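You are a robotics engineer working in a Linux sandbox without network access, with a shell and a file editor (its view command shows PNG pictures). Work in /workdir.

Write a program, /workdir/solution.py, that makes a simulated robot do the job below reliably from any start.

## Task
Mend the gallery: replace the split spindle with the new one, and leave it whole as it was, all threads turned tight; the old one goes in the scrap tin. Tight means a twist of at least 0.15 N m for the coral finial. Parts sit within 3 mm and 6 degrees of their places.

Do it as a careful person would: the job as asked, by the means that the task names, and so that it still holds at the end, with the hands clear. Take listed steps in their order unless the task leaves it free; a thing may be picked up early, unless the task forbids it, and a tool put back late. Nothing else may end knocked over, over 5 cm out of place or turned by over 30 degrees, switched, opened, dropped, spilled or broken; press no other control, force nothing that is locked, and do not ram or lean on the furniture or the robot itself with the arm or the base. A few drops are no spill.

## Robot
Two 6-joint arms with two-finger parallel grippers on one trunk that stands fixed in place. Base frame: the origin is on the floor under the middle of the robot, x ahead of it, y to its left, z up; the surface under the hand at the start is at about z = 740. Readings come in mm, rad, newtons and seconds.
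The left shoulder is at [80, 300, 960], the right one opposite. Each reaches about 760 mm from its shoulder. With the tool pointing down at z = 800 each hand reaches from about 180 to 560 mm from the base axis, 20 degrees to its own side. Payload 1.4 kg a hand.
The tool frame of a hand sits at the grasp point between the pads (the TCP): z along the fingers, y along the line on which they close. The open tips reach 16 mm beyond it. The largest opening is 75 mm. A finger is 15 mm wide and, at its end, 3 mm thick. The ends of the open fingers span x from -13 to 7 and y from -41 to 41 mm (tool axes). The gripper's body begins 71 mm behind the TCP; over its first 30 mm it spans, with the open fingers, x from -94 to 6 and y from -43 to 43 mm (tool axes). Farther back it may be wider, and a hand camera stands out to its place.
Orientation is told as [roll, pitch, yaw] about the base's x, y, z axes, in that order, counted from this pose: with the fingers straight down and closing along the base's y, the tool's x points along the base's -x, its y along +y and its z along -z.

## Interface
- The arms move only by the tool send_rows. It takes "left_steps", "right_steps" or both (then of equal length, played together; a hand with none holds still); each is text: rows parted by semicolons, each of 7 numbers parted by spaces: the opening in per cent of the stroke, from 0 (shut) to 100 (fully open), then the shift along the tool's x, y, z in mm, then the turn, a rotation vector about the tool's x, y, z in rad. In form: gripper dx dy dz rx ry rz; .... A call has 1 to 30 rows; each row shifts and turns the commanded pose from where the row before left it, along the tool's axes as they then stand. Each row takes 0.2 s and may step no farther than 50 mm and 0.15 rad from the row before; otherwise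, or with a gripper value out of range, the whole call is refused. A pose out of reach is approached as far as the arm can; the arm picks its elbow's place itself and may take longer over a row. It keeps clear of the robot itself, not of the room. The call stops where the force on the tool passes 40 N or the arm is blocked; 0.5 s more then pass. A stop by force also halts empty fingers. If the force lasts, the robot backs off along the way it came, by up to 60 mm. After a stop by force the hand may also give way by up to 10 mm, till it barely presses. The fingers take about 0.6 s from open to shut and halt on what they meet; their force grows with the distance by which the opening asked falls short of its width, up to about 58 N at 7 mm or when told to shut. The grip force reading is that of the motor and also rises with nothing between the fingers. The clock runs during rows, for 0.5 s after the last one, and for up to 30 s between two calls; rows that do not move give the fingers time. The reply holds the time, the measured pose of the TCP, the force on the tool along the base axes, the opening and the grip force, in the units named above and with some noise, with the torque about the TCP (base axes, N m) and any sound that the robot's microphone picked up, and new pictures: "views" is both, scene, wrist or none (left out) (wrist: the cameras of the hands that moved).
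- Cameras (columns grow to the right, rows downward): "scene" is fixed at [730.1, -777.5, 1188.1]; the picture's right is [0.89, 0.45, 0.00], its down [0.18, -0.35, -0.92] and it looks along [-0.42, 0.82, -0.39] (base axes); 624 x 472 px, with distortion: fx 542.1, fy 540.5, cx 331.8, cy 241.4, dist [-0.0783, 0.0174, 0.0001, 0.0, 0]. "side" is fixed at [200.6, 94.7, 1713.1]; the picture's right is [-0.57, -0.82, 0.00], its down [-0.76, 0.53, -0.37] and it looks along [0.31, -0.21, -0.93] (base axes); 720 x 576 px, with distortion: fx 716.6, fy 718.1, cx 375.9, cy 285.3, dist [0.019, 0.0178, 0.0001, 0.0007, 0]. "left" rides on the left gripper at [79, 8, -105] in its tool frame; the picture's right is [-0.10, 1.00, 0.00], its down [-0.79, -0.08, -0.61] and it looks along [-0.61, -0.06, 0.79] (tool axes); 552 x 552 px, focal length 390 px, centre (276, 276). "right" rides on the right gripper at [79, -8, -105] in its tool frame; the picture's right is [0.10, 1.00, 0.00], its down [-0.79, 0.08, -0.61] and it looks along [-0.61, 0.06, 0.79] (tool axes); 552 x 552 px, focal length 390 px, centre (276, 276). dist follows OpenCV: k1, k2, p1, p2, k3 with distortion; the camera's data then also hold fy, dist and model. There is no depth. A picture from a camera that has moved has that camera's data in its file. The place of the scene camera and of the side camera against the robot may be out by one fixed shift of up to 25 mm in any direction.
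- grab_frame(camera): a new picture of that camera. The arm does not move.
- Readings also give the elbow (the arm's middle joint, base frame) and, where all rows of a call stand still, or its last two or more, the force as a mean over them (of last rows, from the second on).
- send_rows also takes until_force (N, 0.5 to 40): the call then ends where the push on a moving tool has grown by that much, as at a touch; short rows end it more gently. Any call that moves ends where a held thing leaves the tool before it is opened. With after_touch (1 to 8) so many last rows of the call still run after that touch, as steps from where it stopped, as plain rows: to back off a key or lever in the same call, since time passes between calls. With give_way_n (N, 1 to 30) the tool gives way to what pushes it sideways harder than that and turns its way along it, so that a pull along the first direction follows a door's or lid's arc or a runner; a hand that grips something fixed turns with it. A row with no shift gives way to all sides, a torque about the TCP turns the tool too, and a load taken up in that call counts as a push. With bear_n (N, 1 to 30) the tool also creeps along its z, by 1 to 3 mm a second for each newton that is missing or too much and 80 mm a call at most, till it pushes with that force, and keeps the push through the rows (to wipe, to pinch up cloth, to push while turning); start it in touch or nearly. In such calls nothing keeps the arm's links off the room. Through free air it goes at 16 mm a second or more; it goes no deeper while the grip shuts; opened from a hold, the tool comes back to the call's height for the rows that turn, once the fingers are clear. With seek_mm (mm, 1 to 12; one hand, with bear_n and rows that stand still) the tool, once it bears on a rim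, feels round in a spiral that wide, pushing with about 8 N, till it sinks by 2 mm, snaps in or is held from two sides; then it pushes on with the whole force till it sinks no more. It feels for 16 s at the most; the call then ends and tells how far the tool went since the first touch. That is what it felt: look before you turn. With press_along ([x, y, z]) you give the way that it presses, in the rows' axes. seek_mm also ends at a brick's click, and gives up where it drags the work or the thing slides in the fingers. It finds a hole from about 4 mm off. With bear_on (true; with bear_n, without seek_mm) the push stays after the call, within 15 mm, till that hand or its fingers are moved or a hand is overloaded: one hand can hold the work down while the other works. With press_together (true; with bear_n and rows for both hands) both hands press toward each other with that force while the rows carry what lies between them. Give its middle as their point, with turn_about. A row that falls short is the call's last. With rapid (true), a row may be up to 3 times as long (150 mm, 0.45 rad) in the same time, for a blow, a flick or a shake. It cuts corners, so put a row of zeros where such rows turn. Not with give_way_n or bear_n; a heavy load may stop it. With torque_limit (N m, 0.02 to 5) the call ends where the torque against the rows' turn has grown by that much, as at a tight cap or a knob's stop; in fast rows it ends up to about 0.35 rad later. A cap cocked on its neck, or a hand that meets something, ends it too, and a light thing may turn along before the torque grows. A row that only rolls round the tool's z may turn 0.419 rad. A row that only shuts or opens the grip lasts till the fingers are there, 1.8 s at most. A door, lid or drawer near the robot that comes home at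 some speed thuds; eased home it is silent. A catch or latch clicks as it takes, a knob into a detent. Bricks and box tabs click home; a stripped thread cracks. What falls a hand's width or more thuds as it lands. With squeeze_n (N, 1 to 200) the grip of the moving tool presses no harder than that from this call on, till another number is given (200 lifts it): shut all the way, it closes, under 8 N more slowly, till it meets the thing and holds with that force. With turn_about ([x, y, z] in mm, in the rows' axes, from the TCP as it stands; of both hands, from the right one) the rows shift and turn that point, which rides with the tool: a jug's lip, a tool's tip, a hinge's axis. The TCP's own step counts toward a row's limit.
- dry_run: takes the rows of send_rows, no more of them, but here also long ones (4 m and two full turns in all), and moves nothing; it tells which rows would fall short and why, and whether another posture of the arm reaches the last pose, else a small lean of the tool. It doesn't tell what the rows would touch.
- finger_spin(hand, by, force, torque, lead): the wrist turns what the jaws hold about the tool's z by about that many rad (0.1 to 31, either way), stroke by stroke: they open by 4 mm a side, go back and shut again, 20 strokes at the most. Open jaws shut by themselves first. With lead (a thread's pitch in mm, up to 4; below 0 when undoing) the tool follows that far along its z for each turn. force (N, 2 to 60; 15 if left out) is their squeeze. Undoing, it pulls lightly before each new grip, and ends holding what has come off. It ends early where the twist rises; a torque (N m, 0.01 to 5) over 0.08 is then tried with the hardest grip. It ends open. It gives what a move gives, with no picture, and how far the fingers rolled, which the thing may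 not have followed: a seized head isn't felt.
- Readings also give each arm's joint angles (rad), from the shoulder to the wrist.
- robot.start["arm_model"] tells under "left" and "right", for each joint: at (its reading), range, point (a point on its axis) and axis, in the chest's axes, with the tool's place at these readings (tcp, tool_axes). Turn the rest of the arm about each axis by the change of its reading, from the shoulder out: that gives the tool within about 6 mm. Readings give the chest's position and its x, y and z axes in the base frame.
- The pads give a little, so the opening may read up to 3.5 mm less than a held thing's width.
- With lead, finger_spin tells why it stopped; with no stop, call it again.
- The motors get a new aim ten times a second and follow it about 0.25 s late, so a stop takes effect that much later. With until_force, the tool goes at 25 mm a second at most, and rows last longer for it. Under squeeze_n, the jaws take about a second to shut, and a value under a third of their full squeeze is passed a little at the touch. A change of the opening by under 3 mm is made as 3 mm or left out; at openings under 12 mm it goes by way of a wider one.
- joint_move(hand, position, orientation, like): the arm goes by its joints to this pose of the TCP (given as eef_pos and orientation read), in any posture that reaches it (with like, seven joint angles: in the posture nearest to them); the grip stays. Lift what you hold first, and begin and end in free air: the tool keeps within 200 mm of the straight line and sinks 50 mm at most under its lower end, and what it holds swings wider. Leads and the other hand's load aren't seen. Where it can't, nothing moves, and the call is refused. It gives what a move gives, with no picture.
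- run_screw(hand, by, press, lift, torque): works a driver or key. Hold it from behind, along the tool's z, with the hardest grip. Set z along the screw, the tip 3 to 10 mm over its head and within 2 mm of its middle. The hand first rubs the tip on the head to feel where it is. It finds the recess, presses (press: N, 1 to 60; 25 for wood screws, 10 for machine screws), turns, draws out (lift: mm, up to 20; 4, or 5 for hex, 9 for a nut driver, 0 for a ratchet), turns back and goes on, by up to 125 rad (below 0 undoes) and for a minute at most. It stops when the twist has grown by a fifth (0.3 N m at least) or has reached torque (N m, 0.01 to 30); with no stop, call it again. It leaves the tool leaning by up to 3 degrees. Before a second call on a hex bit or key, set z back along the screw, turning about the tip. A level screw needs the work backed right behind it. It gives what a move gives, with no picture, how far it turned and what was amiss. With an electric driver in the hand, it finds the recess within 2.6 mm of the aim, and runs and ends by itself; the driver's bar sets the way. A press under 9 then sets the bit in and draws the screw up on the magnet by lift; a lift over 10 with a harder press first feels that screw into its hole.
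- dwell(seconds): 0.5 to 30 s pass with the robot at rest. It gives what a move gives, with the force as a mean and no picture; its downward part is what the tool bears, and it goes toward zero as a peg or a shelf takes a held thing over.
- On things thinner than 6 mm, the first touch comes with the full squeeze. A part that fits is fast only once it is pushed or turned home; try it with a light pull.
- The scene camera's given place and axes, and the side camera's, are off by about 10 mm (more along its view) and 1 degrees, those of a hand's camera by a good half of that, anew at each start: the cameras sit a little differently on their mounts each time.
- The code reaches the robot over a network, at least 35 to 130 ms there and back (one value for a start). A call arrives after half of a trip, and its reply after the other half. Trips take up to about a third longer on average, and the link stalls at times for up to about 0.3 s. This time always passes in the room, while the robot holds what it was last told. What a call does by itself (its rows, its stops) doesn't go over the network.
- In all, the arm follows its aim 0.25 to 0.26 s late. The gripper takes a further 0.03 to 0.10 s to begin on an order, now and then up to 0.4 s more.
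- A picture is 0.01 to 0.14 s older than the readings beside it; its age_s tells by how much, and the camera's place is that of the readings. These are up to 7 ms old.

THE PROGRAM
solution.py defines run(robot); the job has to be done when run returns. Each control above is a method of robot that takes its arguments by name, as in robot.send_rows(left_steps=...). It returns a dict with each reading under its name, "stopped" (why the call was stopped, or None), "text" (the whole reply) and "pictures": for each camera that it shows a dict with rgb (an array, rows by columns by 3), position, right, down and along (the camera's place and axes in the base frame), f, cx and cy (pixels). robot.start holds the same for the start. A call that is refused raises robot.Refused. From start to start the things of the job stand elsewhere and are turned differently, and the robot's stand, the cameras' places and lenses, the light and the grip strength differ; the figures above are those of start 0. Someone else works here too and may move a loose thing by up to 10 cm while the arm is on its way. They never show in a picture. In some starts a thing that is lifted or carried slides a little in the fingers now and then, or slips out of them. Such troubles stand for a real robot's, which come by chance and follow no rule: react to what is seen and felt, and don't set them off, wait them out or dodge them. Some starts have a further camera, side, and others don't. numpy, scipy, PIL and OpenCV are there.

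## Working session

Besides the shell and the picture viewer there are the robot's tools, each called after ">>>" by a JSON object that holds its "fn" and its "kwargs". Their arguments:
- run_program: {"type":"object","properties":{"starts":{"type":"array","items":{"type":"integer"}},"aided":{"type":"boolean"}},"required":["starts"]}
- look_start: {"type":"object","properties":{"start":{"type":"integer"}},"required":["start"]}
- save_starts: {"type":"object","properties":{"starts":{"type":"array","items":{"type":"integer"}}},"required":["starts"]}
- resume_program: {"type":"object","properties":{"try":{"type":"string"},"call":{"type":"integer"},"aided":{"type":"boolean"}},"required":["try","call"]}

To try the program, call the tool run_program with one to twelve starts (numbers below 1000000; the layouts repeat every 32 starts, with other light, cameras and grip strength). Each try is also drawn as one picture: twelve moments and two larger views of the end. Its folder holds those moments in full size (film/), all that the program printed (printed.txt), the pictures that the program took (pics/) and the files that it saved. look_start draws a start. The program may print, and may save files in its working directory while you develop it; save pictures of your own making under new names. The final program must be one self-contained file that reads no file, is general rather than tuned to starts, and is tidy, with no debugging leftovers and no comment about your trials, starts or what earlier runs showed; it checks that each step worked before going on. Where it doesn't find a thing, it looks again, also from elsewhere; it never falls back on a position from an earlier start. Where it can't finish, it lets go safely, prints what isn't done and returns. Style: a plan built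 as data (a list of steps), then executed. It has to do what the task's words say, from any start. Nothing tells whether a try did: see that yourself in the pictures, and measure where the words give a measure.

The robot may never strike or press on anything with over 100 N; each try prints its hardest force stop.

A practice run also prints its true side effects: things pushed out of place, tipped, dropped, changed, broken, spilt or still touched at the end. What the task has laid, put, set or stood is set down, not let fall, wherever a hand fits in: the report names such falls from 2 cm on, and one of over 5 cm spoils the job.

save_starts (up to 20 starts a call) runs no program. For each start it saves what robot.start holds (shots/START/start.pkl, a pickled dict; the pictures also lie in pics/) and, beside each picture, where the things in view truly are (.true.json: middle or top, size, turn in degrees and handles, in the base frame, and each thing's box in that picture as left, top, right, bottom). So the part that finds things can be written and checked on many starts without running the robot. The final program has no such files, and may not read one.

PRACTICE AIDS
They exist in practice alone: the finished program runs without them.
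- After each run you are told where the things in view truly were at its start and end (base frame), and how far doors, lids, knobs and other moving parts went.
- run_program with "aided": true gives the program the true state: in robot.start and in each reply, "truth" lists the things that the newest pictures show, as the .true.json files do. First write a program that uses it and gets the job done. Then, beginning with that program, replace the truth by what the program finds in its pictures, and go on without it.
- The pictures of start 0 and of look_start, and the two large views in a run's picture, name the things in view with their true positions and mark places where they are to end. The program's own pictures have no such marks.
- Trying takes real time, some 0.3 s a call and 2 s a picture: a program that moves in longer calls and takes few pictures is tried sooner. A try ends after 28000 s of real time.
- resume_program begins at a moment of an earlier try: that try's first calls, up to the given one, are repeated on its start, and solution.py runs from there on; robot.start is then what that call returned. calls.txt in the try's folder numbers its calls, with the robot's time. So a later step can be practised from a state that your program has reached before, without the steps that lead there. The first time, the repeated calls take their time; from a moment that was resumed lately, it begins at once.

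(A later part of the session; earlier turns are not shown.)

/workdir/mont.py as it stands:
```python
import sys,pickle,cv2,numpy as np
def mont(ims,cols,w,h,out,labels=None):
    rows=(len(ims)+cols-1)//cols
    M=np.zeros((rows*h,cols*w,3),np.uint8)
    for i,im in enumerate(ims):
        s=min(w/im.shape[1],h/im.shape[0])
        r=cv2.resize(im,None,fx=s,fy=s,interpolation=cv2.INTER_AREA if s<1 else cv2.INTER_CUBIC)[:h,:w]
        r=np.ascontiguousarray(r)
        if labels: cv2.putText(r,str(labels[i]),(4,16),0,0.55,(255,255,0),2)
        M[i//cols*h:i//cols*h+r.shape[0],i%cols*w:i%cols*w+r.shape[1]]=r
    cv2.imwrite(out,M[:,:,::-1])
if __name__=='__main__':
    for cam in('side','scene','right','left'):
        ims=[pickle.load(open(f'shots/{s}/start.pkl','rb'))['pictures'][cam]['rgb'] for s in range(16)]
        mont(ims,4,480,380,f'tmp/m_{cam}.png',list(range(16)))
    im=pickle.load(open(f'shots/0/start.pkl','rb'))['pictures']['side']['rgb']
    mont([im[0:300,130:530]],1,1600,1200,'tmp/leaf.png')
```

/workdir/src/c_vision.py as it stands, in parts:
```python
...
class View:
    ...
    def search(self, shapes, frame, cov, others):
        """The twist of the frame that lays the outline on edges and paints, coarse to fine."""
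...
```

```bash
cd /workdir && cat > lg.py <<'E'
import sys,re,glob
# lg.py RUN from to [v]: compact log
d=glob.glob(f'/workdir/runs/*{sys.argv[1]}')[-1] if not sys.argv[1][:3].isdigit() or '_' not in sys.argv[1] else '/workdir/runs/'+sys.argv[1].replace('_','_start')
a=int(sys.argv[2]) if len(sys.argv)>2 else 0;b=int(sys.argv[3]) if len(sys.argv)>3 else 9999
v=len(sys.argv)>4
c=0
for l in open(d+'/log.txt'):
    m=re.match(r'\[(\d+) (\d+)s \d+r\](.*)',l)
    if m: c=int(m.group(1));l=f'{c} {m.group(3).strip()}'+(f' t{m.group(2)}' if '=====' in l else '')
    if not a<=c<=b: continue
    if ' fit v' in l and not v:
        if float(re.search(r'share ([\d.]+)',l).group(1))>0.7: continue
    if 'TRUE spindle' in l and not v: continue
    l=re.sub(r'-?\d+\.\d+',lambda x:x.group(0) if abs(float(x.group(0)))<1 and len(x.group(0))<6 else f'{float(x.group(0)):.1f}',l)
    l=re.sub(r' +',' ',l).replace('[ ','[').replace(' ]',']').replace("{'rapid': True}",'R').rstrip()
    print(l[:220])
E
python3 lg.py 010_96 73 140
```

```text
73 r unscrew<steps 8 pad [-139.1 0.58 150.3] err [0.88 0.52 -1.2] F [-0.7 -0.5 0.1] [-0.07 0.24 -0.03] op 23.8 28.8 R
74 r unscrew<steps 17 pad [-138.9 0.51 153.0] err [1.1 0.49 1.1] F [-1.3 -0.8 -0.1] [0. 0.04 0.01] op 23.8 28.6 R
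75 r unscrew<steps 17 pad [-139.1 0.29 153.5] err [0.94 0.22 1.3] F [-0.7 -0.3 -0.8] [0.04 0.25 -0.01] op 23.8 28.6 R
76 r unscrew<steps 17 pad [-139.6 0.53 153.9] err [0.42 0.47 1.4] F [-0.5 -0.5 0.3] [-0.03 0.21 0.01] op 23.8 28.5 R
77 r unscrew<steps 17 pad [-139.4 0.65 154.3] err [0.58 0.63 1.4] F [-1.4 -0.3 0.8] [0.05 0.16 0.01] op 23.6 28.5 R
78 r unscrew<steps 17 pad [-139.2 0.74 154.2] err [0.81 0.69 1.] F [-5. -1.1 -0.5] [-0.19 -0.03 -0.02] op 23.6 28.5 R
79 r unscrew<steps 17 pad [-140.1 0.86 155.3] err [-0.12 0.84 1.8] F [-2.6 -1.4 0.] [0.05 -0.12 -0.05] op 23.6 28.5 R
80 r unscrew<steps 17 pad [-140.0 0.88 155.5] err [-0.04 0.86 1.6] F [0.5 -0.5 -0.7] [0.02 -0.02 -0.02] op 23.6 28.0 R
81 r unscrew<steps 17 pad [-140.3 0.97 156.2] err [-0.23 0.94 2.] F [-2. 0.1 -0.9] [-0.14 0.06 0.01] op 23.6 28.4 R
82 r unscrew<steps 17 pad [-140.7 0.58 156.3] err [-0.63 0.55 1.8] F [2. 1.1 0.2] [-0.03 0.13 0.02] op 23.6 28.5 R
83 r comes_up<unscrew 4 pad [-140.5 0.75 156.3] err [0.12 0.24 -6.9] F [-2. -0.4 -2.7] [-0.01 -0.2 0.] op 23.6 28.7
83 rise 0.1
84 r unscrew<steps 18 pad [-140.4 0.39 155.8] err [-0.45 0.38 0.96] F [-4.1 -0.7 0.3] [0.01 -0.18 -0.04] op 23.6 28.1 R
85 r comes_up<unscrew 3 pad [-140.3 0.45 156.2] err [0.15 0.09 -6.5] F [-4.4 -1.5 -3.1] [0.03 -0.26 0.02] op 23.6 28.3
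85 rise 0.4
86 r unscrew<steps 18 pad [-139.9 0.58 156.8] err [0.07 0.52 1.6] F [-0.4 0.8 -0.2] [0.06 0.18 -0.04] op 23.4 28.9 R
87 r comes_up<unscrew 4 pad [-139.8 0.98 157.0] err [0.11 0.48 -6.7] F [-2.2 -0.5 -0.1] [0.08 -0.15 0.] op 23.4 28.3
87 rise 0.3
88 r unscrew<steps 18 pad [-141.3 0.59 156.8] err [-1.2 0.56 1.3] F [-1.7 -0.4 -0.2] [-0.02 0.22 -0.01] op 23.4 28.2 R
89 r comes_up<unscrew 4 pad [-141.2 0.77 157.2] err [0.02 0.24 -6.5] F [-1.9 -0.5 -2.1] [-0.02 -0.12 -0.02] op 23.4 27.9
89 rise 0.5
90 r unscrew<steps 18 pad [-141.6 0.49 156.9] err [-1.6 0.48 1.0] F [-1.8 0.5 0.8] [0.01 0.22 -0.02] op 23.4 28.1 R
91 r comes_up<unscrew 4 pad [-141.6 0.79 157.1] err [-0.1 0.39 -6.8] F [-5. -2. -2.6] [0.03 -0.32 -0.01] op 23.4 27.7
91 rise 0.2
92 r unscrew<steps 19 pad [-141.0 0.82 158.1] err [-0.99 0.82 1.9] F [-2.8 -0.9 0.1] [0.1 -0.13 -0.01] op 23.4 28.0 R
93 r comes_up<unscrew 4 pad [-141.0 1.0 158.8] err [-0.09 0.27 -6.2] F [-1.6 0.5 -2.1] [0.03 -0.11 0.] op 23.4 28.7
93 rise 0.8
94 r unscrew<steps 19 pad [-141.1 0.58 158.2] err [-1.1 0.58 1.7] F [-2.1 -0.5 -0.4] [0.02 0.14 -0.03] op 23.6 29.0 R
95 r comes_up<unscrew 4 pad [-141.2 0.85 158.8] err [-0.07 0.32 -6.4] F [-1.3 -0.2 -0.7] [-0.02 -0.15 0.03] op 23.6 29.5
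95 rise 0.6
96 r unscrew<steps 19 pad [-141.1 0.81 156.9] err [-1.1 0.82 0.06] F [-0.5 -0.1 -0.3] [0. -0.03 -0.01] op 23.4 28.2 R
97 r comes_up<unscrew 3 pad [-141.0 0.98 157.3] err [0.03 0.24 -6.6] F [-2.5 -0.2 -1.1] [-0.01 -0.18 0.01] op 23.4 28.2
97 rise 0.4
98 r unscrew<steps 19 pad [-141.1 0.71 158.4] err [-1.1 0.72 1.2] F [-1.4 0.8 -1.2] [-0.01 0. -0.04] op 23.4 28.1 R
99 r comes_up<unscrew 4 pad [-141.2 1.1 159.7] err [-0.1 0.48 -5.7] F [2.1 2.5 -0.2] [-0.03 -0.1 0.03] op 23.4 28.5
99 rise 1.3
100 r unscrew<steps 19 pad [-141.2 0.89 158.3] err [-1.2 0.91 0.78] F [-1.4 -0.4 -0.6] [0.1 0.12 -0.02] op 23.4 28.2 R
101 r comes_up<unscrew 3 pad [-141.2 1.2 158.9] err [0.02 0.34 -6.4] F [-1.6 0.5 -1.6] [-0.01 -0.2 0.] op 23.4 28.1
101 rise 0.6
102 r unscrew<steps 19 pad [-141.3 0.7 158.8] err [-1.3 0.71 0.95] F [-1.9 -0.7 0.] [0.02 -0.04 0.02] op 23.6 28.8 R
103 r comes_up<unscrew 4 pad [-140.4 1.7 164.6] err [0.9 0.98 -1.3] F [-0.9 -0.5 -1.1] [-0.01 -0.01 0.03] op 23.6 28.7
103 rise 5.7
104 r unscrew<steps 3 pad [-137.8 1.8 176.9] err [2.1 1.8 0.45] F [-1.3 -1.6 -0.4] [0.04 0. 0.04] op 23.6 28.8
105 TRUE brass collar [-140. -1. 126.] tilt 0 yaw 0.0
105 TRUE brass collar [84. -75. 43.] tilt 0 yaw 23.0
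105 TRUE coral finial [-136. 1. 171.] tilt 1 yaw 52.0
105 TRUE coral finial [132. -78. 57.] tilt 0 yaw 1.0
105 load left finial [-135.3 1.5 154.1 0.12 0.17 -177.6] lean 0.1
106 r travel<bring 13 pad [-133.9 -71.0 85.7] err [1.8 1.3 -2.2] F [0.3 -0.7 0.] [-0.01 -0.01 0.03] op 23.6 28.1
107 TRUE coral finial [-135. -73. 80.] tilt 0 yaw -25.0
107 load left finial [-134.1 -73.2 63.0 0.19 -0.65 104.4] lean 0.6
108 r set_down<unscrew 8 pad [-134.0 -70.8 62.2] err [1.8 1.3 1.9] F [0.1 0.1 3.2] [-0.02 0.01 -0.03] op 23.6 28.4
109 r let_go<set_down 8 pad [-132.3 -68.8 94.0] err [1.8 2. -2.7] F [0.3 -0.8 0.5] [0. 0.01 -0.07] op 36.5 0.1
110 TRUE coral finial [-134. -73. 57.] tilt 0 yaw -25.0
110 TRUE coral finial [132. -78. 57.] tilt 0 yaw 1.0
110 confirm left finial [-133.3 -73.4 40.3 0.2 -0.06 104.5]
110 ===== 6 take_off ['left collar', (-85, -75, 40)] real 626 t285
111 r travel<take 7 pad [-137.4 0.83 164.8] err [2.2 1.4 0.06] F [-2.2 -1.6 -0.8] [0.01 -0.03 0.] op 36.5 0.1
112 confirm left collar [-139.6 -0.51 123.2 0.15 0.05 0.01]
113 r settle<take 13 pad [-137.8 0.55 138.8] err [1.8 1.2 -0.91] F [-0.5 0. 0.2] [-0.01 0.01 -0.01] op 36.5 0.1
114 r settle<take 11 pad [-140. -0.43 139.8] err [-0.36 0.2 0.06] F [-0.3 -0.2 0.] [-0.04 0. -0.02] op 36.5 0.0
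115 fit v29 brass 1 share 0.55 n 134 off [0.02 -0.36 -0.08 0.01 -0. -0.]
115 confirm left collar [-140.0 -0.36 122.9 0.01 -0. -0.]
116 r settle<take 12 pad [-140.2 -0.51 136.6] err [-0.53 0.1 0.82] F [0.3 1.1 -0.3] [0. 0. 0.01] op 36.5 0.0
117 r settle<take 11 pad [-140.1 -0.52 136.6] err [-0.42 0.09 0.82] F [0.3 -0.2 0.6] [-0.02 0.03 0.01] op 36.5 0.1
118 r settle<take 11 pad [-139.5 -0.64 136.9] err [0.17 -0.01 1.1] F [2.2 1. 0.4] [-0.04 0.04 -0.01] op 36.5 0.0
119 r take<take_off 1 pad [-140.0 -1.0 136.3] err [-0.32 -0.41 0.52] F [-2.5 -0.5 1.2] [0. -0.04 0.04] op 22.6 33.8
120 r take<take_off 7 pad [-139.3 -0.52 164.9] err [0.33 0.11 0.15] F [-0.5 -0.9 0.5] [0.01 0.01 0.03] op 22.6 34.6
121 TRUE brass collar [-140. -1. 155.] tilt 0 yaw 1.0
121 load left collar [-139.6 -0.1 150.6 -1.6 0.28 119.3] lean 1.4
122 r travel<bring 8 pad [-84.0 -76.2 79.6] err [1.1 -0.14 0.48] F [-0.2 0.2 0.6] [0.02 0.01 -0.01] op 22.6 34.6
123 TRUE brass collar [-86. -76. 70.] tilt 1 yaw -29.0
123 TRUE brass collar [84. -75. 43.] tilt 0 yaw 23.0
123 load left collar [-85.6 -73.9 65.9 1.5 -1.3 89.8] lean 1.8
124 r set_down<take_off 8 pad [-83.9 -76.9 53.3] err [1.1 -0.36 1.5] F [0.7 -0.1 0.3] [-0.04 0.01 0.02] op 22.6 34.2
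125 r let_go<set_down 7 pad [-83.0 -77.4 80.1] err [0.83 -0.49 -2.2] F [-0.1 0.4 -0.6] [-0.01 0.01 -0.01] op 35.7 0.1
126 TRUE brass collar [-84. -76. 43.] tilt 0 yaw -29.0
126 confirm left collar [-84.0 -76. 39.8 -0.06 0.04 89.5]
126 ===== 7 take_off ['cap', (0, -150, 8)] real 677 t313
127 r travel<take 15 pad [0.67 -0.16 144.3] err [0.66 -0.14 -0.61] F [-0.2 0.2 0.4] [-0.02 0.02 -0.02] op 41.6 0.1
128 confirm cap [0. -0.03 113.5 0.01 -0.01 0.04]
129 r settle<take 13 pad [0.82 -1.4 122.5] err [0.8 -1.3 -2.5] F [-0.3 0.2 -0.3] [0. -0.03 0.02] op 41.6 0.0
130 r settle<take 11 pad [0.28 0.59 125.8] err [0.28 0.6 0.81] F [-0.4 -0.2 0.] [0.01 0.02 0.] op 41.6 0.1
131 confirm cap [0.01 -0.07 113.4 0.02 -0.12 0.07]
132 r settle<take 12 pad [-0.28 0.45 121.2] err [-0.27 0.44 0.17] F [0.7 0.5 0.3] [-0.01 0.01 -0.03] op 41.6 0.1
133 r take<take_off 1 pad [0.12 -0.46 121.0] err [0.12 -0.46 -0.02] F [-1.2 -0.7 0.4] [-0.02 0.01 -0.01] op 27.4 34.6
134 r take<take_off 9 pad [0.62 -0.65 157.9] err [0.62 -0.65 -1.1] F [-0.7 0.5 -1.1] [-0.02 -0.03 0.] op 27.4 34.5
135 TRUE oak capping strip [0. 0. 156.] tilt 0 yaw 0.0
135 load cap [0.66 -0.32 151.2 0.06 -0.85 0.19] lean 0.9
136 r travel<bring 11 pad [0.14 -150.2 39.4] err [0.04 -0.03 -0.67] F [0.4 -0.2 -0.5] [-0.03 0. 0.02] op 27.4 34.2
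137 TRUE oak capping strip [-0. -148. 37.] tilt 1 yaw 0.0
137 load cap [-1.3 -149.0 31.0 0.24 1.7 -0.04] lean 1.7
138 r set_down<take_off 8 pad [-0.42 -150.8 15.9] err [-0.52 -0.83 2.4] F [0.4 -1.2 1.3] [0.14 -0.02 0.06] op 27.4 34.4
139 r let_go<set_down 7 pad [-1.3 -150.4 40.3] err [-0.88 0.3 0.46] F [-0.1 0.6 -1.1] [-0.02 0.01 -0.03] op 40.3 0.0
140 TRUE oak capping strip [1. -150. 12.] tilt 0 yaw 0.0
140 fit v37 oak 3 share 0.60 n 283 off [-0.05 0.11 -0.89 0.03 0.17 0.02]
140 confirm cap [-0.53 -150.7 7.1 0.03 0.17 0.02]
140 ===== 8 take_off ['rail', (0, -150, 17)] real 710 t338
```

```bash
cd /workdir && python3 lg.py 010_96 141 300
```

```text
141 r travel<take 7 pad [0.93 -0.5 135.9] err [0.94 -0.52 -0.14] F [-2.5 -1.1 -0.6] [0. 0. -0.03] op 36.3 0.1
142 confirm rail [0. -0. 100.1 -0. 0.18 0.03]
143 r settle<take 13 pad [0.2 -0.35 116.1] err [0.18 -0.33 -1.4] F [-0.2 -0.1 0.] [-0.01 -0.02 0.] op 36.3 0.0
144 confirm rail [-0. -0. 100.0 0. 0.08 0.01]
145 r settle<take 12 pad [-0.6 0.29 115.7] err [-0.61 0.28 2.2] F [-0.1 0.1 -0.2] [0.01 0.01 0.01] op 36.3 0.1
146 r settle<take 11 pad [-0.31 -0.24 113.4] err [-0.29 -0.23 -0.08] F [0.2 -0.3 0.5] [-0.02 0. 0.] op 36.3 0.1
147 r take<take_off 1 pad [-0.11 -0.03 113.7] err [-0.1 -0.03 0.22] F [0.4 0.5 0.1] [0.02 -0.01 0.02] op 21.7 35.2
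148 r take<take_off 12 pad [0.47 -0.13 164.0] err [0.48 -0.13 -1.5] F [-0.9 1.2 0.] [0.01 -0.01 0.05] op 21.7 35.1
149 TRUE gallery rail [0. 0. 158.] tilt 0 yaw 0.0
149 load rail [0.06 -0.22 151.6 0.1 0.41 0.22] lean 0.4
150 r travel<bring 10 pad [0.69 -150.7 53.0] err [0.79 -0.74 -1.9] F [-0.6 -0.4 0.7] [0.02 0.05 -0.01] op 21.7 34.7
151 TRUE gallery rail [2. -148. 47.] tilt 1 yaw 0.0
151 load rail [0.29 -148.9 40.0 0.19 -0.54 -0.31] lean 0.6
152 r set_down<take_off 8 pad [-0.05 -150.4 30.1] err [0.06 -0.35 2.6] F [0.7 -0.8 3.4] [-0.01 -0.04 0.03] op 21.7 34.9
153 r let_go<set_down 7 pad [-0.49 -149.8 51.2] err [-0.43 0.59 -1.4] F [0. 0.1 -0.7] [0.01 -0.01 0.02] op 33.6 0.1
154 TRUE gallery rail [1. -150. 24.] tilt 0 yaw 1.0
154 confirm rail [0.08 -150.6 17.4 -0.01 0.23 0.6]
154 ===== 9 find_tin [] real 744 t362
155 r travel<use 11 pad [209.5 -238.6 297.5] err [0.3 -0.21 -0.86] F [-0.1 0.5 0.3] [-0.03 0. 0.] op 33.6 0.0
156 l travel<views_of 10 pad [-319.5 -52.7 128.9] err [2.0 -0.97 0.79] F [0.2 -0.3 0.8] [0.03 0. -0.03] op 75.0 0.1
157 ===== 10 scrap ['split spindle'] real 751 t368
158 l travel<take 10 pad [-44.2 -1.5 115.6] err [0.79 -1.5 -1.4] F [0.1 1. -0.6] [-0.02 0.01 -0.01] op 29.8 0.1
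159 confirm split spindle [-44.3 2.2 28.9 -0.09 -0.04 0.]
160 l settle<take 14 pad [-45.1 -0.57 75.7] err [-0.07 -0.58 -0.29] F [0. 0.2 -0.1] [-0.01 0. -0.01] op 29.8 0.1
161 confirm split spindle [-44.6 1. 29.6 -0.16 -0.01 0.04]
162 l settle<take 12 pad [-44.6 1.1 74.8] err [0.42 1.1 2.9] F [-1.1 -0.2 0.2] [-0.02 0.02 -0.03] op 29.8 0.0
163 l settle<take 11 pad [-45.0 -0.95 70.1] err [-0.01 -0.94 -1.9] F [-0.7 0.7 0.6] [-0.03 0.01 0.06] op 29.8 0.0
164 l settle<take 11 pad [-45.6 -0.04 69.7] err [-0.61 -0.04 -2.3] F [0.5 0.1 0.6] [0. -0.02 0.03] op 29.8 0.1
165 l take<scrap 1 pad [-46.0 1.1 70.9] err [-1.0 1.1 -1.1] F [-2.7 2.8 -0.8] [-0.03 0.01 0.] op 13.9 23.0
166 l take<scrap 6 pad [-45.9 -0.08 94.1] err [-0.93 -0.08 -2.9] F [-0.4 -0.7 -1.6] [-0.04 0.02 -0.04] op 13.7 23.1
167 TRUE split spindle [-46. 0. 94.] tilt 0 yaw 0.0
167 load split spindle [-44.8 2.0 53.4 1.0 -2.0 74.5] lean 2.1
168 l travel<scrap 22 pad [-296.4 20.6 64.7] err [-0.87 -1.5 -0.53] F [-3.4 1. -0.1] [0. 0. -0.01] op 13.7 23.0
169 TRUE split spindle [-297. 21. 64.] tilt 59 yaw 98.0
169 load split spindle [-263.6 21.8 43.5 89.1 0.16 -154.8] lean 59.8
170 l scrap<steps 7 pad [-296.1 22.8 28.6] err [-0.54 0.58 1.3] F [-0.4 0.8 -0.1] [0.02 0.06 0.01] op 13.7 22.9
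171 l scrap<steps 5 pad [-298.1 23.2 26.4] err [2.0 1.1 9.5] F [-0.4 0. 2.4] [-0.05 0.04 -0.01] op 14.1 13.1 {'squeeze_n': 9}
172 TRUE split spindle [-297. 23. 26.] tilt 61 yaw 98.0
173 l scrap<steps 6 pad [-299.9 21.6 75.7] err [0.23 -0.47 -1.2] F [-0.6 0.1 -0.2] [-0.02 -0.03 -0.02] op 30.0 0.1 {'squeeze_n': 200}
174 TRUE split spindle [-295. 23. 12.] tilt 90 yaw 90.0
174 ===== 11 put_on ['new spindle'] real 797 t399
175 l travel<use 22 pad [-535.0 -242.6 301.0] err [-1.1 -0.03 0.24] F [0.6 0.2 0.2] [0.01 -0.01 0.02] op 30.0 0.1
176 r travel<take 12 pad [263.5 -19. 92.3] err [-1.5 1.1 1.2] F [0.9 -0.1 0.1] [0.02 0.01 0.01] op 29.6 0.0
177 confirm new spindle [265.0 -19.9 4.0 0.45 -0.24 -0.]
178 r settle<take 14 pad [263.1 -20.4 49.3] err [-1.8 -0.13 -0.68] F [0.1 -0.1 -0.2] [-0.02 -0.03 -0.01] op 29.6 0.1
179 confirm new spindle [265.0 -19.4 3.4 0.35 -0.2 0.01]
180 r settle<take 12 pad [265.5 -18.9 47.2] err [0.65 0.67 1.8] F [-0.2 0. 0.2] [-0.02 0.03 0.] op 29.6 0.1
181 r settle<take 11 pad [265.1 -19.8 44.0] err [0.23 -0.12 -1.4] F [1.7 -0.1 -0.2] [0.01 0.01 0.01] op 29.6 0.0
182 r settle<take 11 pad [264.8 -20.5 45.3] err [-0.06 -0.8 -0.09] F [-0.3 -0.3 0.] [-0.02 -0.01 0.01] op 29.6 0.0
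183 r take<put_on 1 pad [264.8 -20.0 45.2] err [-0.06 -0.31 -0.19] F [1.3 -1. 0.3] [0.02 -0.01 0.] op 13.9 19.0
184 r take<put_on 7 pad [264.4 -21.1 68.2] err [-0.46 -1.4 -2.1] F [-0.8 0.2 1.4] [-0.01 0. -0.01] op 13.9 18.6
185 load new spindle [264.9 -19.9 26.3 0.46 -0.93 74.6] lean 1.0
186 r travel<bring 19 pad [-45.9 -2.7 96.2] err [-0.98 -2.2 -0.48] F [0.7 -0.8 1.] [0.02 -0.01 0.03] op 13.9 18.9
187 load new spindle [-43.4 -2.4 53.7 -1.6 0.76 104.4] lean 1.6
188 r settle<enter 12 pad [-43.5 -2.8 81.7] err [1.1 -1.2 -3.8] F [-1.1 -0.6 0.] [0.01 -0.02 -0.03] op 13.9 18.7
189 r settle<enter 11 pad [-45.0 -0.98 86.2] err [-0.35 0.57 0.64] F [0.3 0.1 0.2] [-0.01 -0.02 0.] op 13.9 19.0
190 r settle<enter 11 pad [-45.4 -0.65 88.2] err [-0.77 0.87 2.6] F [0.4 -0.2 0.1] [0.01 -0.03 0.01] op 13.9 19.2
191 load new spindle [-46.3 0.57 45.8 0.35 -0.39 104.5] lean 0.5
192 r settle<enter 12 pad [-45.4 -0.57 86.5] err [-0.72 0.7 1.1] F [0.7 0.7 -0.2] [0.02 0. -0.03] op 13.9 19.1
193 r settle<enter 11 pad [-44.6 -1.6 85.9] err [0.08 -0.29 0.57] F [-1.3 0. -0.3] [0. -0.01 -0.01] op 13.9 19.0
194 load new spindle [-45.2 -0.71 44.2 0.31 -0.18 104.5] lean 0.3
195 r settle<enter 12 pad [-45.2 -0.03 86.3] err [-0.4 0.78 1.3] F [-0.4 -0.5 0.3] [-0.03 0.03 0.] op 13.9 18.8
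196 r settle<enter 11 pad [-44.7 -1.6 84.2] err [0.1 -0.7 -0.79] F [-0.3 0.9 0.1] [0.02 -0.01 0.01] op 13.9 19.0
197 r settle<enter 11 pad [-44.7 -1.6 83.3] err [0.11 -0.7 -1.7] F [-0.9 -0.2 0.3] [-0.02 -0.03 0.] op 13.9 19.1
198 load new spindle [-44.8 -1.3 41.8 0.3 -0.31 104.6] lean 0.4
199 r press_in<enter 6 pad [-46.1 2.4 80.7] err [-1.1 2.4 6.3] F [0.2 1.5 1.6] [-0.03 0. -0.02] op 13.9 19.5
200 load new spindle [-46.6 3.2 39.2 0.41 -0.18 104.6] lean 0.4
200 press 0 lack 3.7
201 r press_in<enter 27 pad [-45.6 2.2 81.0] err [-0.72 2.6 6.2] F [0.5 -0.3 2.5] [-0.03 -0.01 0.] op 13.9 19.0
202 load new spindle [-46.6 3.4 39.0 1.1 -0.29 104.5] lean 1.0
202 press 2.5 lack 3.5
203 r press_in<enter 27 pad [-47.0 2.4 81.2] err [-2.1 3.2 6.2] F [0.7 0.7 2.9] [-0.02 0.01 0.] op 13.9 18.8
204 load new spindle [-47.0 4.2 39.2 1.0 -0.43 104.4] lean 1.0
204 press 4.5 lack 3.7
205 r press_in<enter 27 pad [-46.2 1.9 81.1] err [-1.4 2.7 6.1] F [1.7 0. 3.5] [0. 0.02 0.] op 13.9 19.4
206 load new spindle [-46.0 3.4 39.0 0.48 -0.45 104.6] lean 0.6
206 press 7 lack 3.5
207 r enter<put_on 3 pad [-45.3 -0.22 89.0] err [-0.59 0.76 -0.17] F [2.1 0.5 0.] [0. 0.02 0.] op 13.9 19.0
208 r settle<enter 12 pad [-45.3 0.28 85.6] err [-0.55 1.2 0.43] F [0.3 0.3 1.1] [-0.01 -0.05 0.01] op 13.9 18.9
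209 r settle<enter 11 pad [-44.2 -1.8 84.5] err [0.54 -0.75 -0.65] F [-0.3 -0.8 0.9] [0.02 0.03 -0.04] op 13.9 19.4
210 r settle<enter 11 pad [-44.5 -1.8 82.6] err [0.27 -0.77 -2.6] F [1.1 1.4 -0.2] [-0.01 0.01 -0.03] op 13.9 19.2
211 load new spindle [-44.5 -1.2 41.1 0.56 -0.71 104.4] lean 0.8
212 r settle<enter 12 pad [-45.0 -0.29 84.5] err [0.06 -0.29 0.21] F [-0.6 0.1 -0.1] [0.02 0.05 0.01] op 13.9 18.5
213 load new spindle [-45.3 -0.09 42.6 -0.45 0.32 104.5] lean 0.5
214 r press_in<enter 5 pad [-45.2 0.38 75.0] err [-0.37 0.94 0.21] F [1.8 1. 0.3] [-0.03 0.01 -0.01] op 13.9 19.4
215 load new spindle [-45.5 0.45 33.6 0.41 -0.23 104.3] lean 0.4
215 press 0 lack -1.9
216 r press_in<put_on 4 pad [-45.0 0.66 73.7] err [-0. 0.75 4.8] F [0. 0.5 1.] [0. 0. -0.01] op 13.9 19.3
217 load new spindle [-45.5 0.89 32.7 0.57 -0.36 104.4] lean 0.6
217 press 0 lack 2.7
218 r press_in<put_on 27 pad [-45.6 0.59 71.2] err [-0.47 0.37 2.6] F [0.9 0.8 1.1] [0.05 0.02 0.03] op 13.9 18.6
219 load new spindle [-45.5 0.97 29.8 0.03 0.05 104.4] lean 0.0
219 press 2.5 lack -0.3
220 r let_go<put_on 11 pad [-45.2 1.7 129.9] err [0.26 0.92 -1.3] F [0.4 -0.6 -0.4] [-0.02 -0.01 0.02] op 27.9 0.1
221 confirm new spindle [-45.0 0.1 30.2 0.18 -0.02 -0.02]
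221 ===== 12 put_on ['rail'] real 1011 t502
222 r travel<views_of 7 pad [22.0 -199.9 206.7] err [-0.85 1.2 -0.52] F [0.6 -0.7 0.] [0.02 -0.01 0.01] op 74.7 0.0
223 bar [0.07 -150.6 17.1 0.31 -0.04 0.52]
224 r travel<take 13 pad [-0.62 -151.9 53.6] err [-0.69 -1.2 0.53] F [0. 0.7 0.8] [-0.02 -0.01 0.01] op 35.5 0.1
225 confirm rail [0.08 -150.5 17.4 0.3 0.22 0.59]
226 r settle<take 13 pad [-0.78 -149.5 35.6] err [-0.91 1.1 0.74] F [0. 0.5 0.1] [0.02 -0.02 -0.02] op 35.5 0.0
227 confirm rail [0.08 -150.4 17.4 0.31 0.35 0.58]
228 r settle<take 12 pad [-0.14 -151.6 31.2] err [-0.29 -1.1 0.38] F [-0.8 -0.6 -0.2] [-0.02 -0.02 0.02] op 35.5 0.0
229 r settle<take 11 pad [0.27 -150.4 30.9] err [0.1 0.08 0.09] F [0.4 0.3 0.3] [0.03 -0.01 -0.03] op 35.5 0.0
230 r take<put_on 1 pad [-0.02 -150.7 30.9] err [-0.19 -0.22 0.09] F [-0.4 -0.7 0.2] [0.02 0.01 0.01] op 21.7 35.3
231 !! send_rows stopped in row 7 (right hand): the held thing left the tool; the commanded pose is now the measured one ['stopped in row 7 (right hand): the held thing left the tool; the commanded pose is now the measur
231 r take<put_on 7 pad [1.0 -150.4 55.0] err [0. 0. 0.] F [0.5 1.3 -0.8] [-0.02 -0.03 -0.03] op 17.3 0.1
232 TRUE gallery rail [1. -151. 24.] tilt 0 yaw 0.0
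232 Traceback (most recent call last):
 File "/workdir/dev/wrap.py", line 81, in run
 try: main(robot)
 ~~~~^^^^^^^
 File "solution.py", line 7, in run
 steps(job,i)
 ~~~~~^^^^^^^
 File "/workdir/dev/wrap.py", line 73, in steps
 a,*d=m.PLAN[k];checkpoint(job,k);log('=====',k,a,d,f'real {time.time()-S.real:.0f}');getattr(job,a)(*d)
 ~~~~~~~~~~~~~~^^^^
 File "/workdir/src/e_job.py", line 312, in put_on
 self.take(part, *self.choose_grasp(part, part.home))
 ~~~~~~~~~^^^^^^^^^^^^^^^^^^^^^^^^^^^^^^^^^^^^^^^^^^^
 File "/workdir/src/e_job.py", line 228, in take
 self.check_load(arm)
 ~~~~~~~~~~~~~~~^^^^^
 File "/workdir/src/e_job.py", line 234, in check_load
 raise Trouble(f'the {arm.part.name} is not in the fingers')
mend.Trouble: the rail is not in the fingers
```

```bash
cd /workdir && python3 lg.py 010_97 44 300 | grep -v "^  " | tail -22; echo; python3 lg.py 010_99 40 300 | grep -v "^ " | tail -26; echo; python3 lg.py 010_100 14 300 | grep -v "^ " | grep -v rise | tail -32
```

```text
55 l travel<take 11 pad [140.7 0.37 168.9] err [2.1 0.7 4.0] F [0.7 -1. 0.3] [0. -0.01 0.02] op 37.3 0.2
56 TRUE brass collar [-139. -1. 126.] tilt 0 yaw 0.0
56 TRUE coral finial [-140. -0. 147.] tilt 0 yaw 0.0
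56 fit v16 brass 1 share 0.46 n 127 off [3.1 -0.26 0.29 0.03 -0.02 -0.02]
56 confirm right collar [143.1 -0.26 123.3 0.03 -0.02 -0.02]
56 Traceback (most recent call last):
 File "/workdir/dev/wrap.py", line 81, in run
 try: main(robot)
 ~~~~^^^^^^^
 File "solution.py", line 7, in run
 steps(job,i)
 ~~~~~^^^^^^^
 File "/workdir/dev/wrap.py", line 73, in steps
 a,*d=m.PLAN[k];checkpoint(job,k);log('=====',k,a,d,f'real {time.time()-S.real:.0f}');getattr(job,a)(*d)
 ~~~~~~~~~~~~~~^^^^
 File "/workdir/src/e_job.py", line 300, in take_off
 self.take(part, *self.choose_grasp(part, goal))
 ~~~~~~~~~^^^^^^^^^^^^^^^^^^^^^^^^^^^^^^^^^^^^^^
 File "/workdir/src/e_job.py", line 220, in take
 raise Trouble(f'the {part.name} is not where it was')
mend.Trouble: the right collar is not where it was


44 r travel<bring 19 pad [135.3 -76.0 83.0] err [0.35 -1.3 -2.4] F [-0.4 0.6 0.3] [0. 0.02 0.03] op 23.4 37.6
45 TRUE brass collar [-140. 0. 126.] tilt 0 yaw 1.0
45 TRUE coral finial [-140. 0. 147.] tilt 0 yaw 1.0
45 TRUE coral finial [137. -75. 79.] tilt 0 yaw -45.0
45 load right finial [136.7 -76.3 61.4 0.2 -0.38 90.1] lean 0.4
46 r set_down<unscrew 8 pad [133.2 -74.4 59.8] err [-1.7 0.35 1.9] F [-1.7 -0.3 5.2] [-0.02 0. -0.01] op 23.4 38.2
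47 r let_go<set_down 8 pad [132.8 -76. 91.3] err [-0.4 -1.6 -3.0] F [-0.5 -1.2 0.6] [0.02 0. -0.04] op 37.2 0.0
48 TRUE coral finial [133. -73. 57.] tilt 0 yaw -45.0
48 confirm right finial [133. -75.3 39.2 0.39 -0.28 89.5]
48 ===== 4 take_off ['right collar', (85, -75, 40)] real 243 t128
49 r travel<take 6 pad [141.8 -0.11 162.6] err [1.1 1.1 -2.3] F [-0.5 0.6 0.1] [-0.02 0.03 -0.03] op 37.2 0.0
50 TRUE coral finial [-140. 0. 147.] tilt 0 yaw 1.0
50 confirm right collar [140.1 -1.0 123.1 0.02 0.04 -0.]
51 r settle<take 13 pad [139.8 -0.21 137.0] err [-0.92 1.0 -3.0] F [-0.6 -0.1 0.2] [-0.02 -0.01 -0.04] op 37.2 0.1
52 r settle<take 11 pad [141.2 -2.0 140.2] err [0.46 -0.81 0.31] F [0.2 0.1 0.2] [-0.01 0.01 0.03] op 37.2 0.0
53 confirm right collar [140.1 -0.98 123.0 0.04 0.08 -0.]
54 r settle<take 12 pad [141.6 -1.5 137.3] err [0.85 -0.29 1.4] F [-0.3 0.2 -0.1] [-0.02 0. 0.02] op 37.2 0.1
55 r settle<take 11 pad [140.2 -0.61 135.6] err [-0.48 0.61 -0.33] F [-0.3 0.2 1.2] [0. 0. 0.01] op 37.2 0.0
56 r settle<take 11 pad [140.9 -2.2 135.7] err [0.24 -0.95 -0.2] F [-0.7 -0.6 0.3] [-0.03 -0.03 -0.02] op 37.2 0.1
57 r take<take_off 1 pad [142.2 -3.3 136.8] err [1.4 -2.0 0.95] F [-0.8 -0.4 1.8] [-0.04 -0.07 0.03] op 21.6 33.1
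58 !! send_rows stopped in row 3 (right hand): the held thing left the tool; the commanded pose is now the measured one ['stopped in row 3 (right hand): the held thing left the tool; the commanded pose is now the measure
58 r take<take_off 7 pad [140.7 -0.97 147.7] err [0. 0. 0.] F [-0.4 0.1 -1.2] [0.01 -0.05 0.] op 15.9 0.1
59 TRUE brass collar [139. 4. 126.] tilt 0 yaw -7.0
59 Traceback (most recent call last):
mend.Trouble: the right collar is not in the fingers


32 l comes_up<unscrew 4 pad [139.8 -10.3 139.9] err [0.78 -1.5 -7.4] F [-2.1 1.6 0.4] [-0.11 -0.1 0.03] op 23.1 27.2
33 l unscrew<steps 18 pad [138.8 -8.2 140.4] err [-1.1 -8.1 -14.2] F [-0.3 0.1 -1.5] [0.02 0.14 -0.05] op 23.1 32.0 R
34 l comes_up<unscrew 4 pad [139.8 -9.0 140.1] err [1. -0.77 -7.3] F [0.7 0.4 0.1] [-0.08 -0.06 0.01] op 23.1 31.9
35 l unscrew<steps 18 pad [139.1 -5.8 140.8] err [-0.81 -5.7 -14.2] F [-0.6 0.7 -3.7] [-0.11 -0.03 -0.03] op 22.7 26.5 R
36 l comes_up<unscrew 4 pad [139.8 -6.6 140.4] err [0.73 -0.76 -7.4] F [-1.2 1.2 -2.2] [-0.2 -0.17 -0.01] op 22.7 27.2
37 l unscrew<steps 18 pad [138.9 -7.0 141.1] err [-1.0 -6.9 -14.2] F [-3.1 3.1 -2.9] [-0.15 -0.19 -0.05] op 23.1 27.4 R
38 l comes_up<unscrew 4 pad [139.6 -7.3 141.0] err [0.67 -0.28 -7.1] F [-0.7 1. -0.6] [-0.1 -0.1 -0.01] op 23.1 27.8
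39 l unscrew<steps 18 pad [139.5 -4.1 140.9] err [-0.42 -4.0 -14.9] F [-2.9 3. -4.3] [-0.12 -0.07 -0.04] op 22.7 26.1 R
40 l comes_up<unscrew 4 pad [139.9 -4.6 140.6] err [0.44 -0.5 -7.3] F [-1.2 1.7 -2.9] [-0.25 -0.21 -0.03] op 22.7 26.5
41 l unscrew<steps 20 pad [139.6 -4.2 140.4] err [-0.3 -4.1 -15.8] F [-4. 4.3 -3.2] [-0.41 -0.17 -0.05] op 23.1 27.7 R
42 l comes_up<unscrew 4 pad [140.0 -4.4 140.1] err [0.38 -0.13 -7.3] F [-1.6 3.5 -1.6] [-0.2 -0.15 0.] op 23.1 27.2
43 l unscrew<steps 20 pad [139.9 -3.6 140.9] err [0.01 -3.5 -15.6] F [-1.5 2.6 -4.4] [-0.15 -0.13 -0.03] op 22.7 25.6 R
44 l comes_up<unscrew 4 pad [140.6 -3.7 140.5] err [0.65 -0.01 -7.3] F [-0.3 2.7 -2.9] [-0.15 -0.14 0.01] op 22.7 25.6
45 l unscrew<steps 20 pad [139.5 -4.9 142.6] err [-0.38 -4.8 -14.3] F [-3.1 3.5 -3.3] [-0.26 -0.14 -0.03] op 22.9 27.1 R
46 l comes_up<unscrew 4 pad [140.2 -4.9 142.4] err [0.79 -0.01 -7.2] F [-1.3 1.1 -1.3] [-0.18 -0.12 0.02] op 22.9 27.2
47 l unscrew<steps 20 pad [139.7 -4.8 142.6] err [-0.27 -4.7 -14.7] F [-1.4 2. -0.9] [-0.05 -0.02 -0.06] op 22.9 27.3 R
48 l comes_up<unscrew 4 pad [140.4 -5.4 142.5] err [0.74 -0.62 -7.1] F [1.3 0.2 0.4] [-0.11 -0.11 -0.04] op 22.9 27.3
49 l unscrew<steps 20 pad [140.4 -0.98 150.3] err [0.45 -0.99 -7.5] F [-0.4 1.4 -0.8] [-0.01 0.03 -0.06] op 22.7 26.4 R
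50 l comes_up<unscrew 2 pad [142.3 -2.4 155.2] err [1.9 -1.4 -2.0] F [-1. 1.4 -0.2] [-0.02 -0.01 0.] op 22.7 26.8
51 l unscrew<steps 5 pad [142.6 0.48 173.5] err [2.6 0.46 -3.0] F [-0.7 0.7 -1.4] [0. -0.03 0.02] op 22.7 26.7
52 TRUE gallery rail [1. -2. 107.] tilt 0 yaw -1.0
52 TRUE oak capping strip [1. -2. 118.] tilt 0 yaw -1.0
52 TRUE brass collar [-139. -1. 126.] tilt 0 yaw -1.0
52 TRUE brass collar [141. -4. 126.] tilt 0 yaw 15.0
52 TRUE coral finial [-139. -1. 147.] tilt 0 yaw -1.0
52 TRUE coral finial [143. -0. 184.] tilt 5 yaw 69.0
52 TRUE split spindle [-44. -1. 70.] tilt 0 yaw -1.0
52 TRUE dresser gallery [-0. -37. 70.] tilt 0 yaw -1.0
52 load right finial [142.1 4.5 166.9 4.0 -2.7 80.5] lean 4.4
52 Traceback (most recent call last):
mend.Trouble: the hand cannot put the right finial there
```

```bash
cd /workdir && python3 lg.py 010_100 14 31 v| grep -v "^ " | grep -v rise | tail -32; python3 ov.py 010_start97 "[16]" 1 700; cat ov.py
```

```text
14 fit v8 teal 27 share 0.89 n 592 off [-0.55 0.66 1.6 0.46 -0.06 -0.03]
14 fit v8 cream 1 share 0.29 n 159 off [4.4 -1.8 0.31 0.08 0.63 -0.]
14 fit v8 cream 1 share 0.82 n 144 off [0.46 0.31 -0.2 0.14 -0.12 0.]
14 fit v8 cream 1 share 0.23 n 131 off [3.3 1.4 0.21 -0.51 -0.16 0.]
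14 fit v8 cream 1 share 0.17 n 124 off [4.0 0.99 0.33 0.2 0.16 0.]
14 fit v8 cream 1 share 0.28 n 56 off [-5.5 2.6 -0.22 -0.07 -0.58 -0.]
14 fit v8 cream 1 share 0.24 n 135 off [-1.8 7.0 0.21 -0.12 0.12 0.]
14 fit v8 cream 1 share 0.28 n 129 off [3.9 -1.9 0.17 0.22 0.31 0.]
14 ===== 3 unscrew ['right finial', (135, -75, 40)] real 35 t26
15 l travel<unscrew 4 pad [140.8 -0.81 188.5] err [0.81 -0.85 2.0] F [0.7 -0.3 0.3] [0.03 -0.01 -0.03] op 39.1 0.1
16 fit v9 teal 27 share 0.92 n 469 off [-0.15 2.1 0.65 0.15 -0.15 -0.13]
17 l unscrew<steps 17 pad [140.2 0.23 149.8] err [0.22 0.23 -1.7] F [3.1 -1.4 0.5] [-0.01 -0.01 0.] op 39.1 0.1 R
18 fit v10 teal 27 share 0.91 n 782 off [-3.6 0.89 -0.18 0.15 -0.26 -0.37]
19 l unscrew<steps 14 pad [139.3 -0.23 151.7] err [-0.64 -0.23 0.22] F [0.3 -1. 1.3] [-0.01 -0.03 0.] op 39.1 0.1 R
20 fit v11 teal 27 share 0.92 n 624 off [0.05 -0.76 -0.48 0.13 -0.11 0.06]
21 l unscrew<steps 14 pad [140.1 0.17 154.3] err [0.04 0.17 2.8] F [0.3 1.2 -0.4] [-0.02 0. 0.01] op 39.1 0.1 R
22 fit v12 teal 27 share 0.92 n 703 off [-0.72 0.31 -0.05 0.22 -0.1 -0.04]
23 l unscrew<steps 8 pad [140.0 -0.28 153.9] err [-0.03 -0.26 2.4] F [0.5 -0.8 -0.4] [-0.14 -0.1 0.04] op 23.3 33.1 R
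24 l unscrew<steps 17 pad [139.5 -2.4 141.7] err [-0.53 -2.4 -10.1] F [-1.9 2.5 -3.2] [-0.01 0.02 -0.04] op 23.5 32.8 R
25 l unscrew<steps 17 pad [139.7 -5.5 143.1] err [-0.29 -5.4 -9.1] F [-1.3 2.1 0.7] [-0.06 -0.02 -0.04] op 23.3 32.8 R
26 l unscrew<steps 17 pad [139.3 -7.4 140.7] err [-0.68 -7.2 -11.7] F [-1.9 1. -2.2] [-0.2 -0.07 0.01] op 23.3 32.8 R
27 l unscrew<steps 17 pad [138.8 -7.6 140.9] err [-1.1 -7.4 -11.8] F [0.3 -0.6 -2.4] [-0.22 -0.2 -0.03] op 23.3 32.6 R
28 l unscrew<steps 17 pad [139.3 -7.5 141.7] err [-0.72 -7.3 -11.4] F [-3. 2.3 -1.6] [-0.11 -0.08 -0.07] op 23.1 32.7 R
29 l unscrew<steps 17 pad [139.4 -10.3 142.1] err [-0.57 -10.2 -11.5] F [-1.9 1.9 -3.] [-0.05 0.04 -0.06] op 23.5 36.7 R
30 l unscrew<steps 17 pad [139.4 -12.1 139.9] err [-0.57 -11.9 -13.9] F [-2.3 3.1 -1.4] [-0.17 -0.02 -0.04] op 22.9 26.6 R
31 l unscrew<steps 17 pad [139.0 -8.8 140.3] err [-0.95 -8.6 -13.9] F [-1.6 1. -2.8] [-0.12 0.04 -0.02] op 23.1 27.0 R
import sys,pickle,cv2,glob,numpy as np
from mont import mont
# ov.py RUN "[ids]" cols size [crop half] [raw]
def get(run,i,crop=0,raw=False,at=None):
    run=glob.glob(f'runs/{run}')[0];F=[]
    try:
        with open(run+'/fits.pkl','rb') as o:
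            while 1: F.append(pickle.load(o))
    except (EOFError,FileNotFoundError): pass
    sc=4 if crop else 2
    im=cv2.resize(cv2.imread(f'{run}/v{i:03d}.png')[:,:,::-1],None,fx=sc,fy=sc,interpolation=cv2.INTER_CUBIC);c=np.array([276,276])
    for j,k,xy in F:
        if j==i and not raw:
            for p in xy: cv2.circle(im,tuple((((p+.5)*sc-.5)*16).astype(int)),16,[(0,0,255),(255,0,0),(0,255,0),(255,0,255)][k%4],-1,cv2.LINE_AA,4)
    if crop: x,y=np.clip(c-crop,0,552-2*crop)*sc;im=im[y:y+2*crop*sc,x:x+2*crop*sc]
    return im[::-1,::-1]
if __name__=='__main__':
    ids=list(eval(sys.argv[2]));crop=int(sys.argv[5]) if len(sys.argv)>5 else 0
    runs=sys.argv[1].split(',')
    mont([get(r,i,crop,len(sys.argv)>6) for r in runs for i in ids],int(sys.argv[3]),int(sys.argv[4]),int(sys.argv[4]),'tmp/pm.png',[f'{r[9:]}:{i}' for r in runs for i in ids])
```

View /workdir/tmp/pm.png

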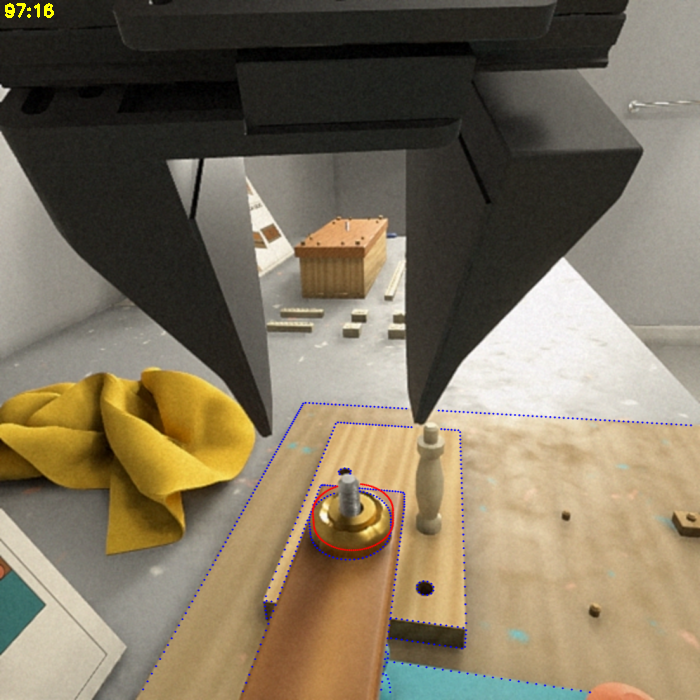

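```bash
cd /workdir && sed -n 50,53p runs/010_start96/calls.txt | cut -c1-400; ls dev; python3 lg.py 010_104 200 400 | grep -v "^ " | cut -c1-150| tail -70
```

```text
50 128.3 s grab_frame
51 131.8 s send_rows
52 134.6 s send_rows
53 134.7 s grab_frame
__pycache__
full.py
geo.py
kin.py
mock.py
model.py
probe.py
rect.py
t1.py
t10.py
t11.py
t12.py
t13.py
t14.py
t15.py
t2.py
t3.py
t4.py
t5.py
t6.py
t7.py
t8.py
t9.py
vis.py
wrap.py
```

```bash
cd /workdir && tail -42 runs/010_start104/log.txt | cut -c1-190; python3 lg.py 010_103 0 400 | grep -v "^ " | cut -c1-150| tail -8
```

```text
[196 445s 874r]   TRUE spindle [-90.   2.  70.] tilt 0 yaw 0.0
[196 445s 874r]   TRUE spindle [-45.   3.  70.] tilt 0 yaw 45.0
[196 445s 874r]   TRUE spindle [ 0.  2. 70.] tilt 0 yaw 0.0
[196 445s 874r]   TRUE spindle [45.  2. 70.] tilt 0 yaw 0.0
[196 445s 874r]   TRUE spindle [90.  1. 70.] tilt 0 yaw 0.0
[196 445s 874r]   fit v60 teal 17 share 0.84 n 700 off [-0.02  0.08  0.69  0.25 -0.01  0.14]
[196 445s 874r]   fit v60 teal 3 share 0.99 n 380 off [ 0.07 -0.18  0.29  0.15 -0.04 -0.05]
[196 445s 874r]   confirm rail [  -3.96 -152.69   16.91    0.49   -0.08    0.27]
[196 445s 875r] Traceback (most recent call last):
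  File "/workdir/dev/wrap.py", line 81, in run
    try: main(robot)
         ~~~~^^^^^^^
  File "solution.py", line 7, in run
    steps(job,i)
    ~~~~~^^^^^^^
  File "/workdir/dev/wrap.py", line 73, in steps
    a,*d=m.PLAN[k];checkpoint(job,k);log('=====',k,a,d,f'real {time.time()-S.real:.0f}');getattr(job,a)(*d)
                                                                                         ~~~~~~~~~~~~~~^^^^
  File "/workdir/src/e_job.py", line 312, in put_on
    self.take(part, *self.choose_grasp(part, part.home))
    ~~~~~~~~~^^^^^^^^^^^^^^^^^^^^^^^^^^^^^^^^^^^^^^^^^^^
  File "/workdir/src/e_job.py", line 221, in take
    arm.settle(shift(z=4) @ part.pose @ turned @ grip, 2)
    ~~~~~~~~~~^^^^^^^^^^^^^^^^^^^^^^^^^^^^^^^^^^^^^^^^^^^
  File "/workdir/src/d_arm.py", line 277, in settle
    self.shiver().go()
    ~~~~~~~~~~~~~~~~^^
  File "/workdir/dev/wrap.py", line 53, in sd
    j=s.rows;r=send(s,**k);who='<'.join(x.name for x in traceback.extract_stack()[-2:-4:-1])
               ~~~~^^^^^^^
  File "/workdir/src/d_arm.py", line 260, in go
    self.take_readings(self.robot.send_rows(**{f'{self.side}_steps': text}, **options))
                       ~~~~~~~~~~~~~~~~~~~~^^^^^^^^^^^^^^^^^^^^^^^^^^^^^^^^^^^^^^^^^^^
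  File "/workdir/dev/wrap.py", line 33, in f
    r=getattr(s.r,n)(**k);S.calls+=1;S.t=r.get('time',S.t)
           ~~~~~~~~~~~~^^
Refused: row 1 steps farther than a row can; nothing moved

125 r set_down<take_off 7 pad [-1.3 -151.6 12.6] err [-0.78 -1.6 1.4] F [0. 0.6 0.7] [-0.13 0.01 0.03] op 27.4 39.0
126 r let_go<set_down 7 pad [-1.4 -152.7 35.9] err [-0.08 -1.1 -0.64] F [0.1 0.2 -1.1] [-0.01 0.02 -0.01] op 40.3 0.1
127 TRUE oak capping strip [1. -151. 12.] tilt 0 yaw 0.0
127 fit v37 oak 3 share 0.49 n 292 off [-0.07 -0.36 -0.73 0.02 -0.18 0.08]
127 confirm cap [-0.84 -151.9 7.3 0.02 -0.18 0.08]
127 Traceback (most recent call last):
mend.Trouble: the cap has not stayed where it was put
```

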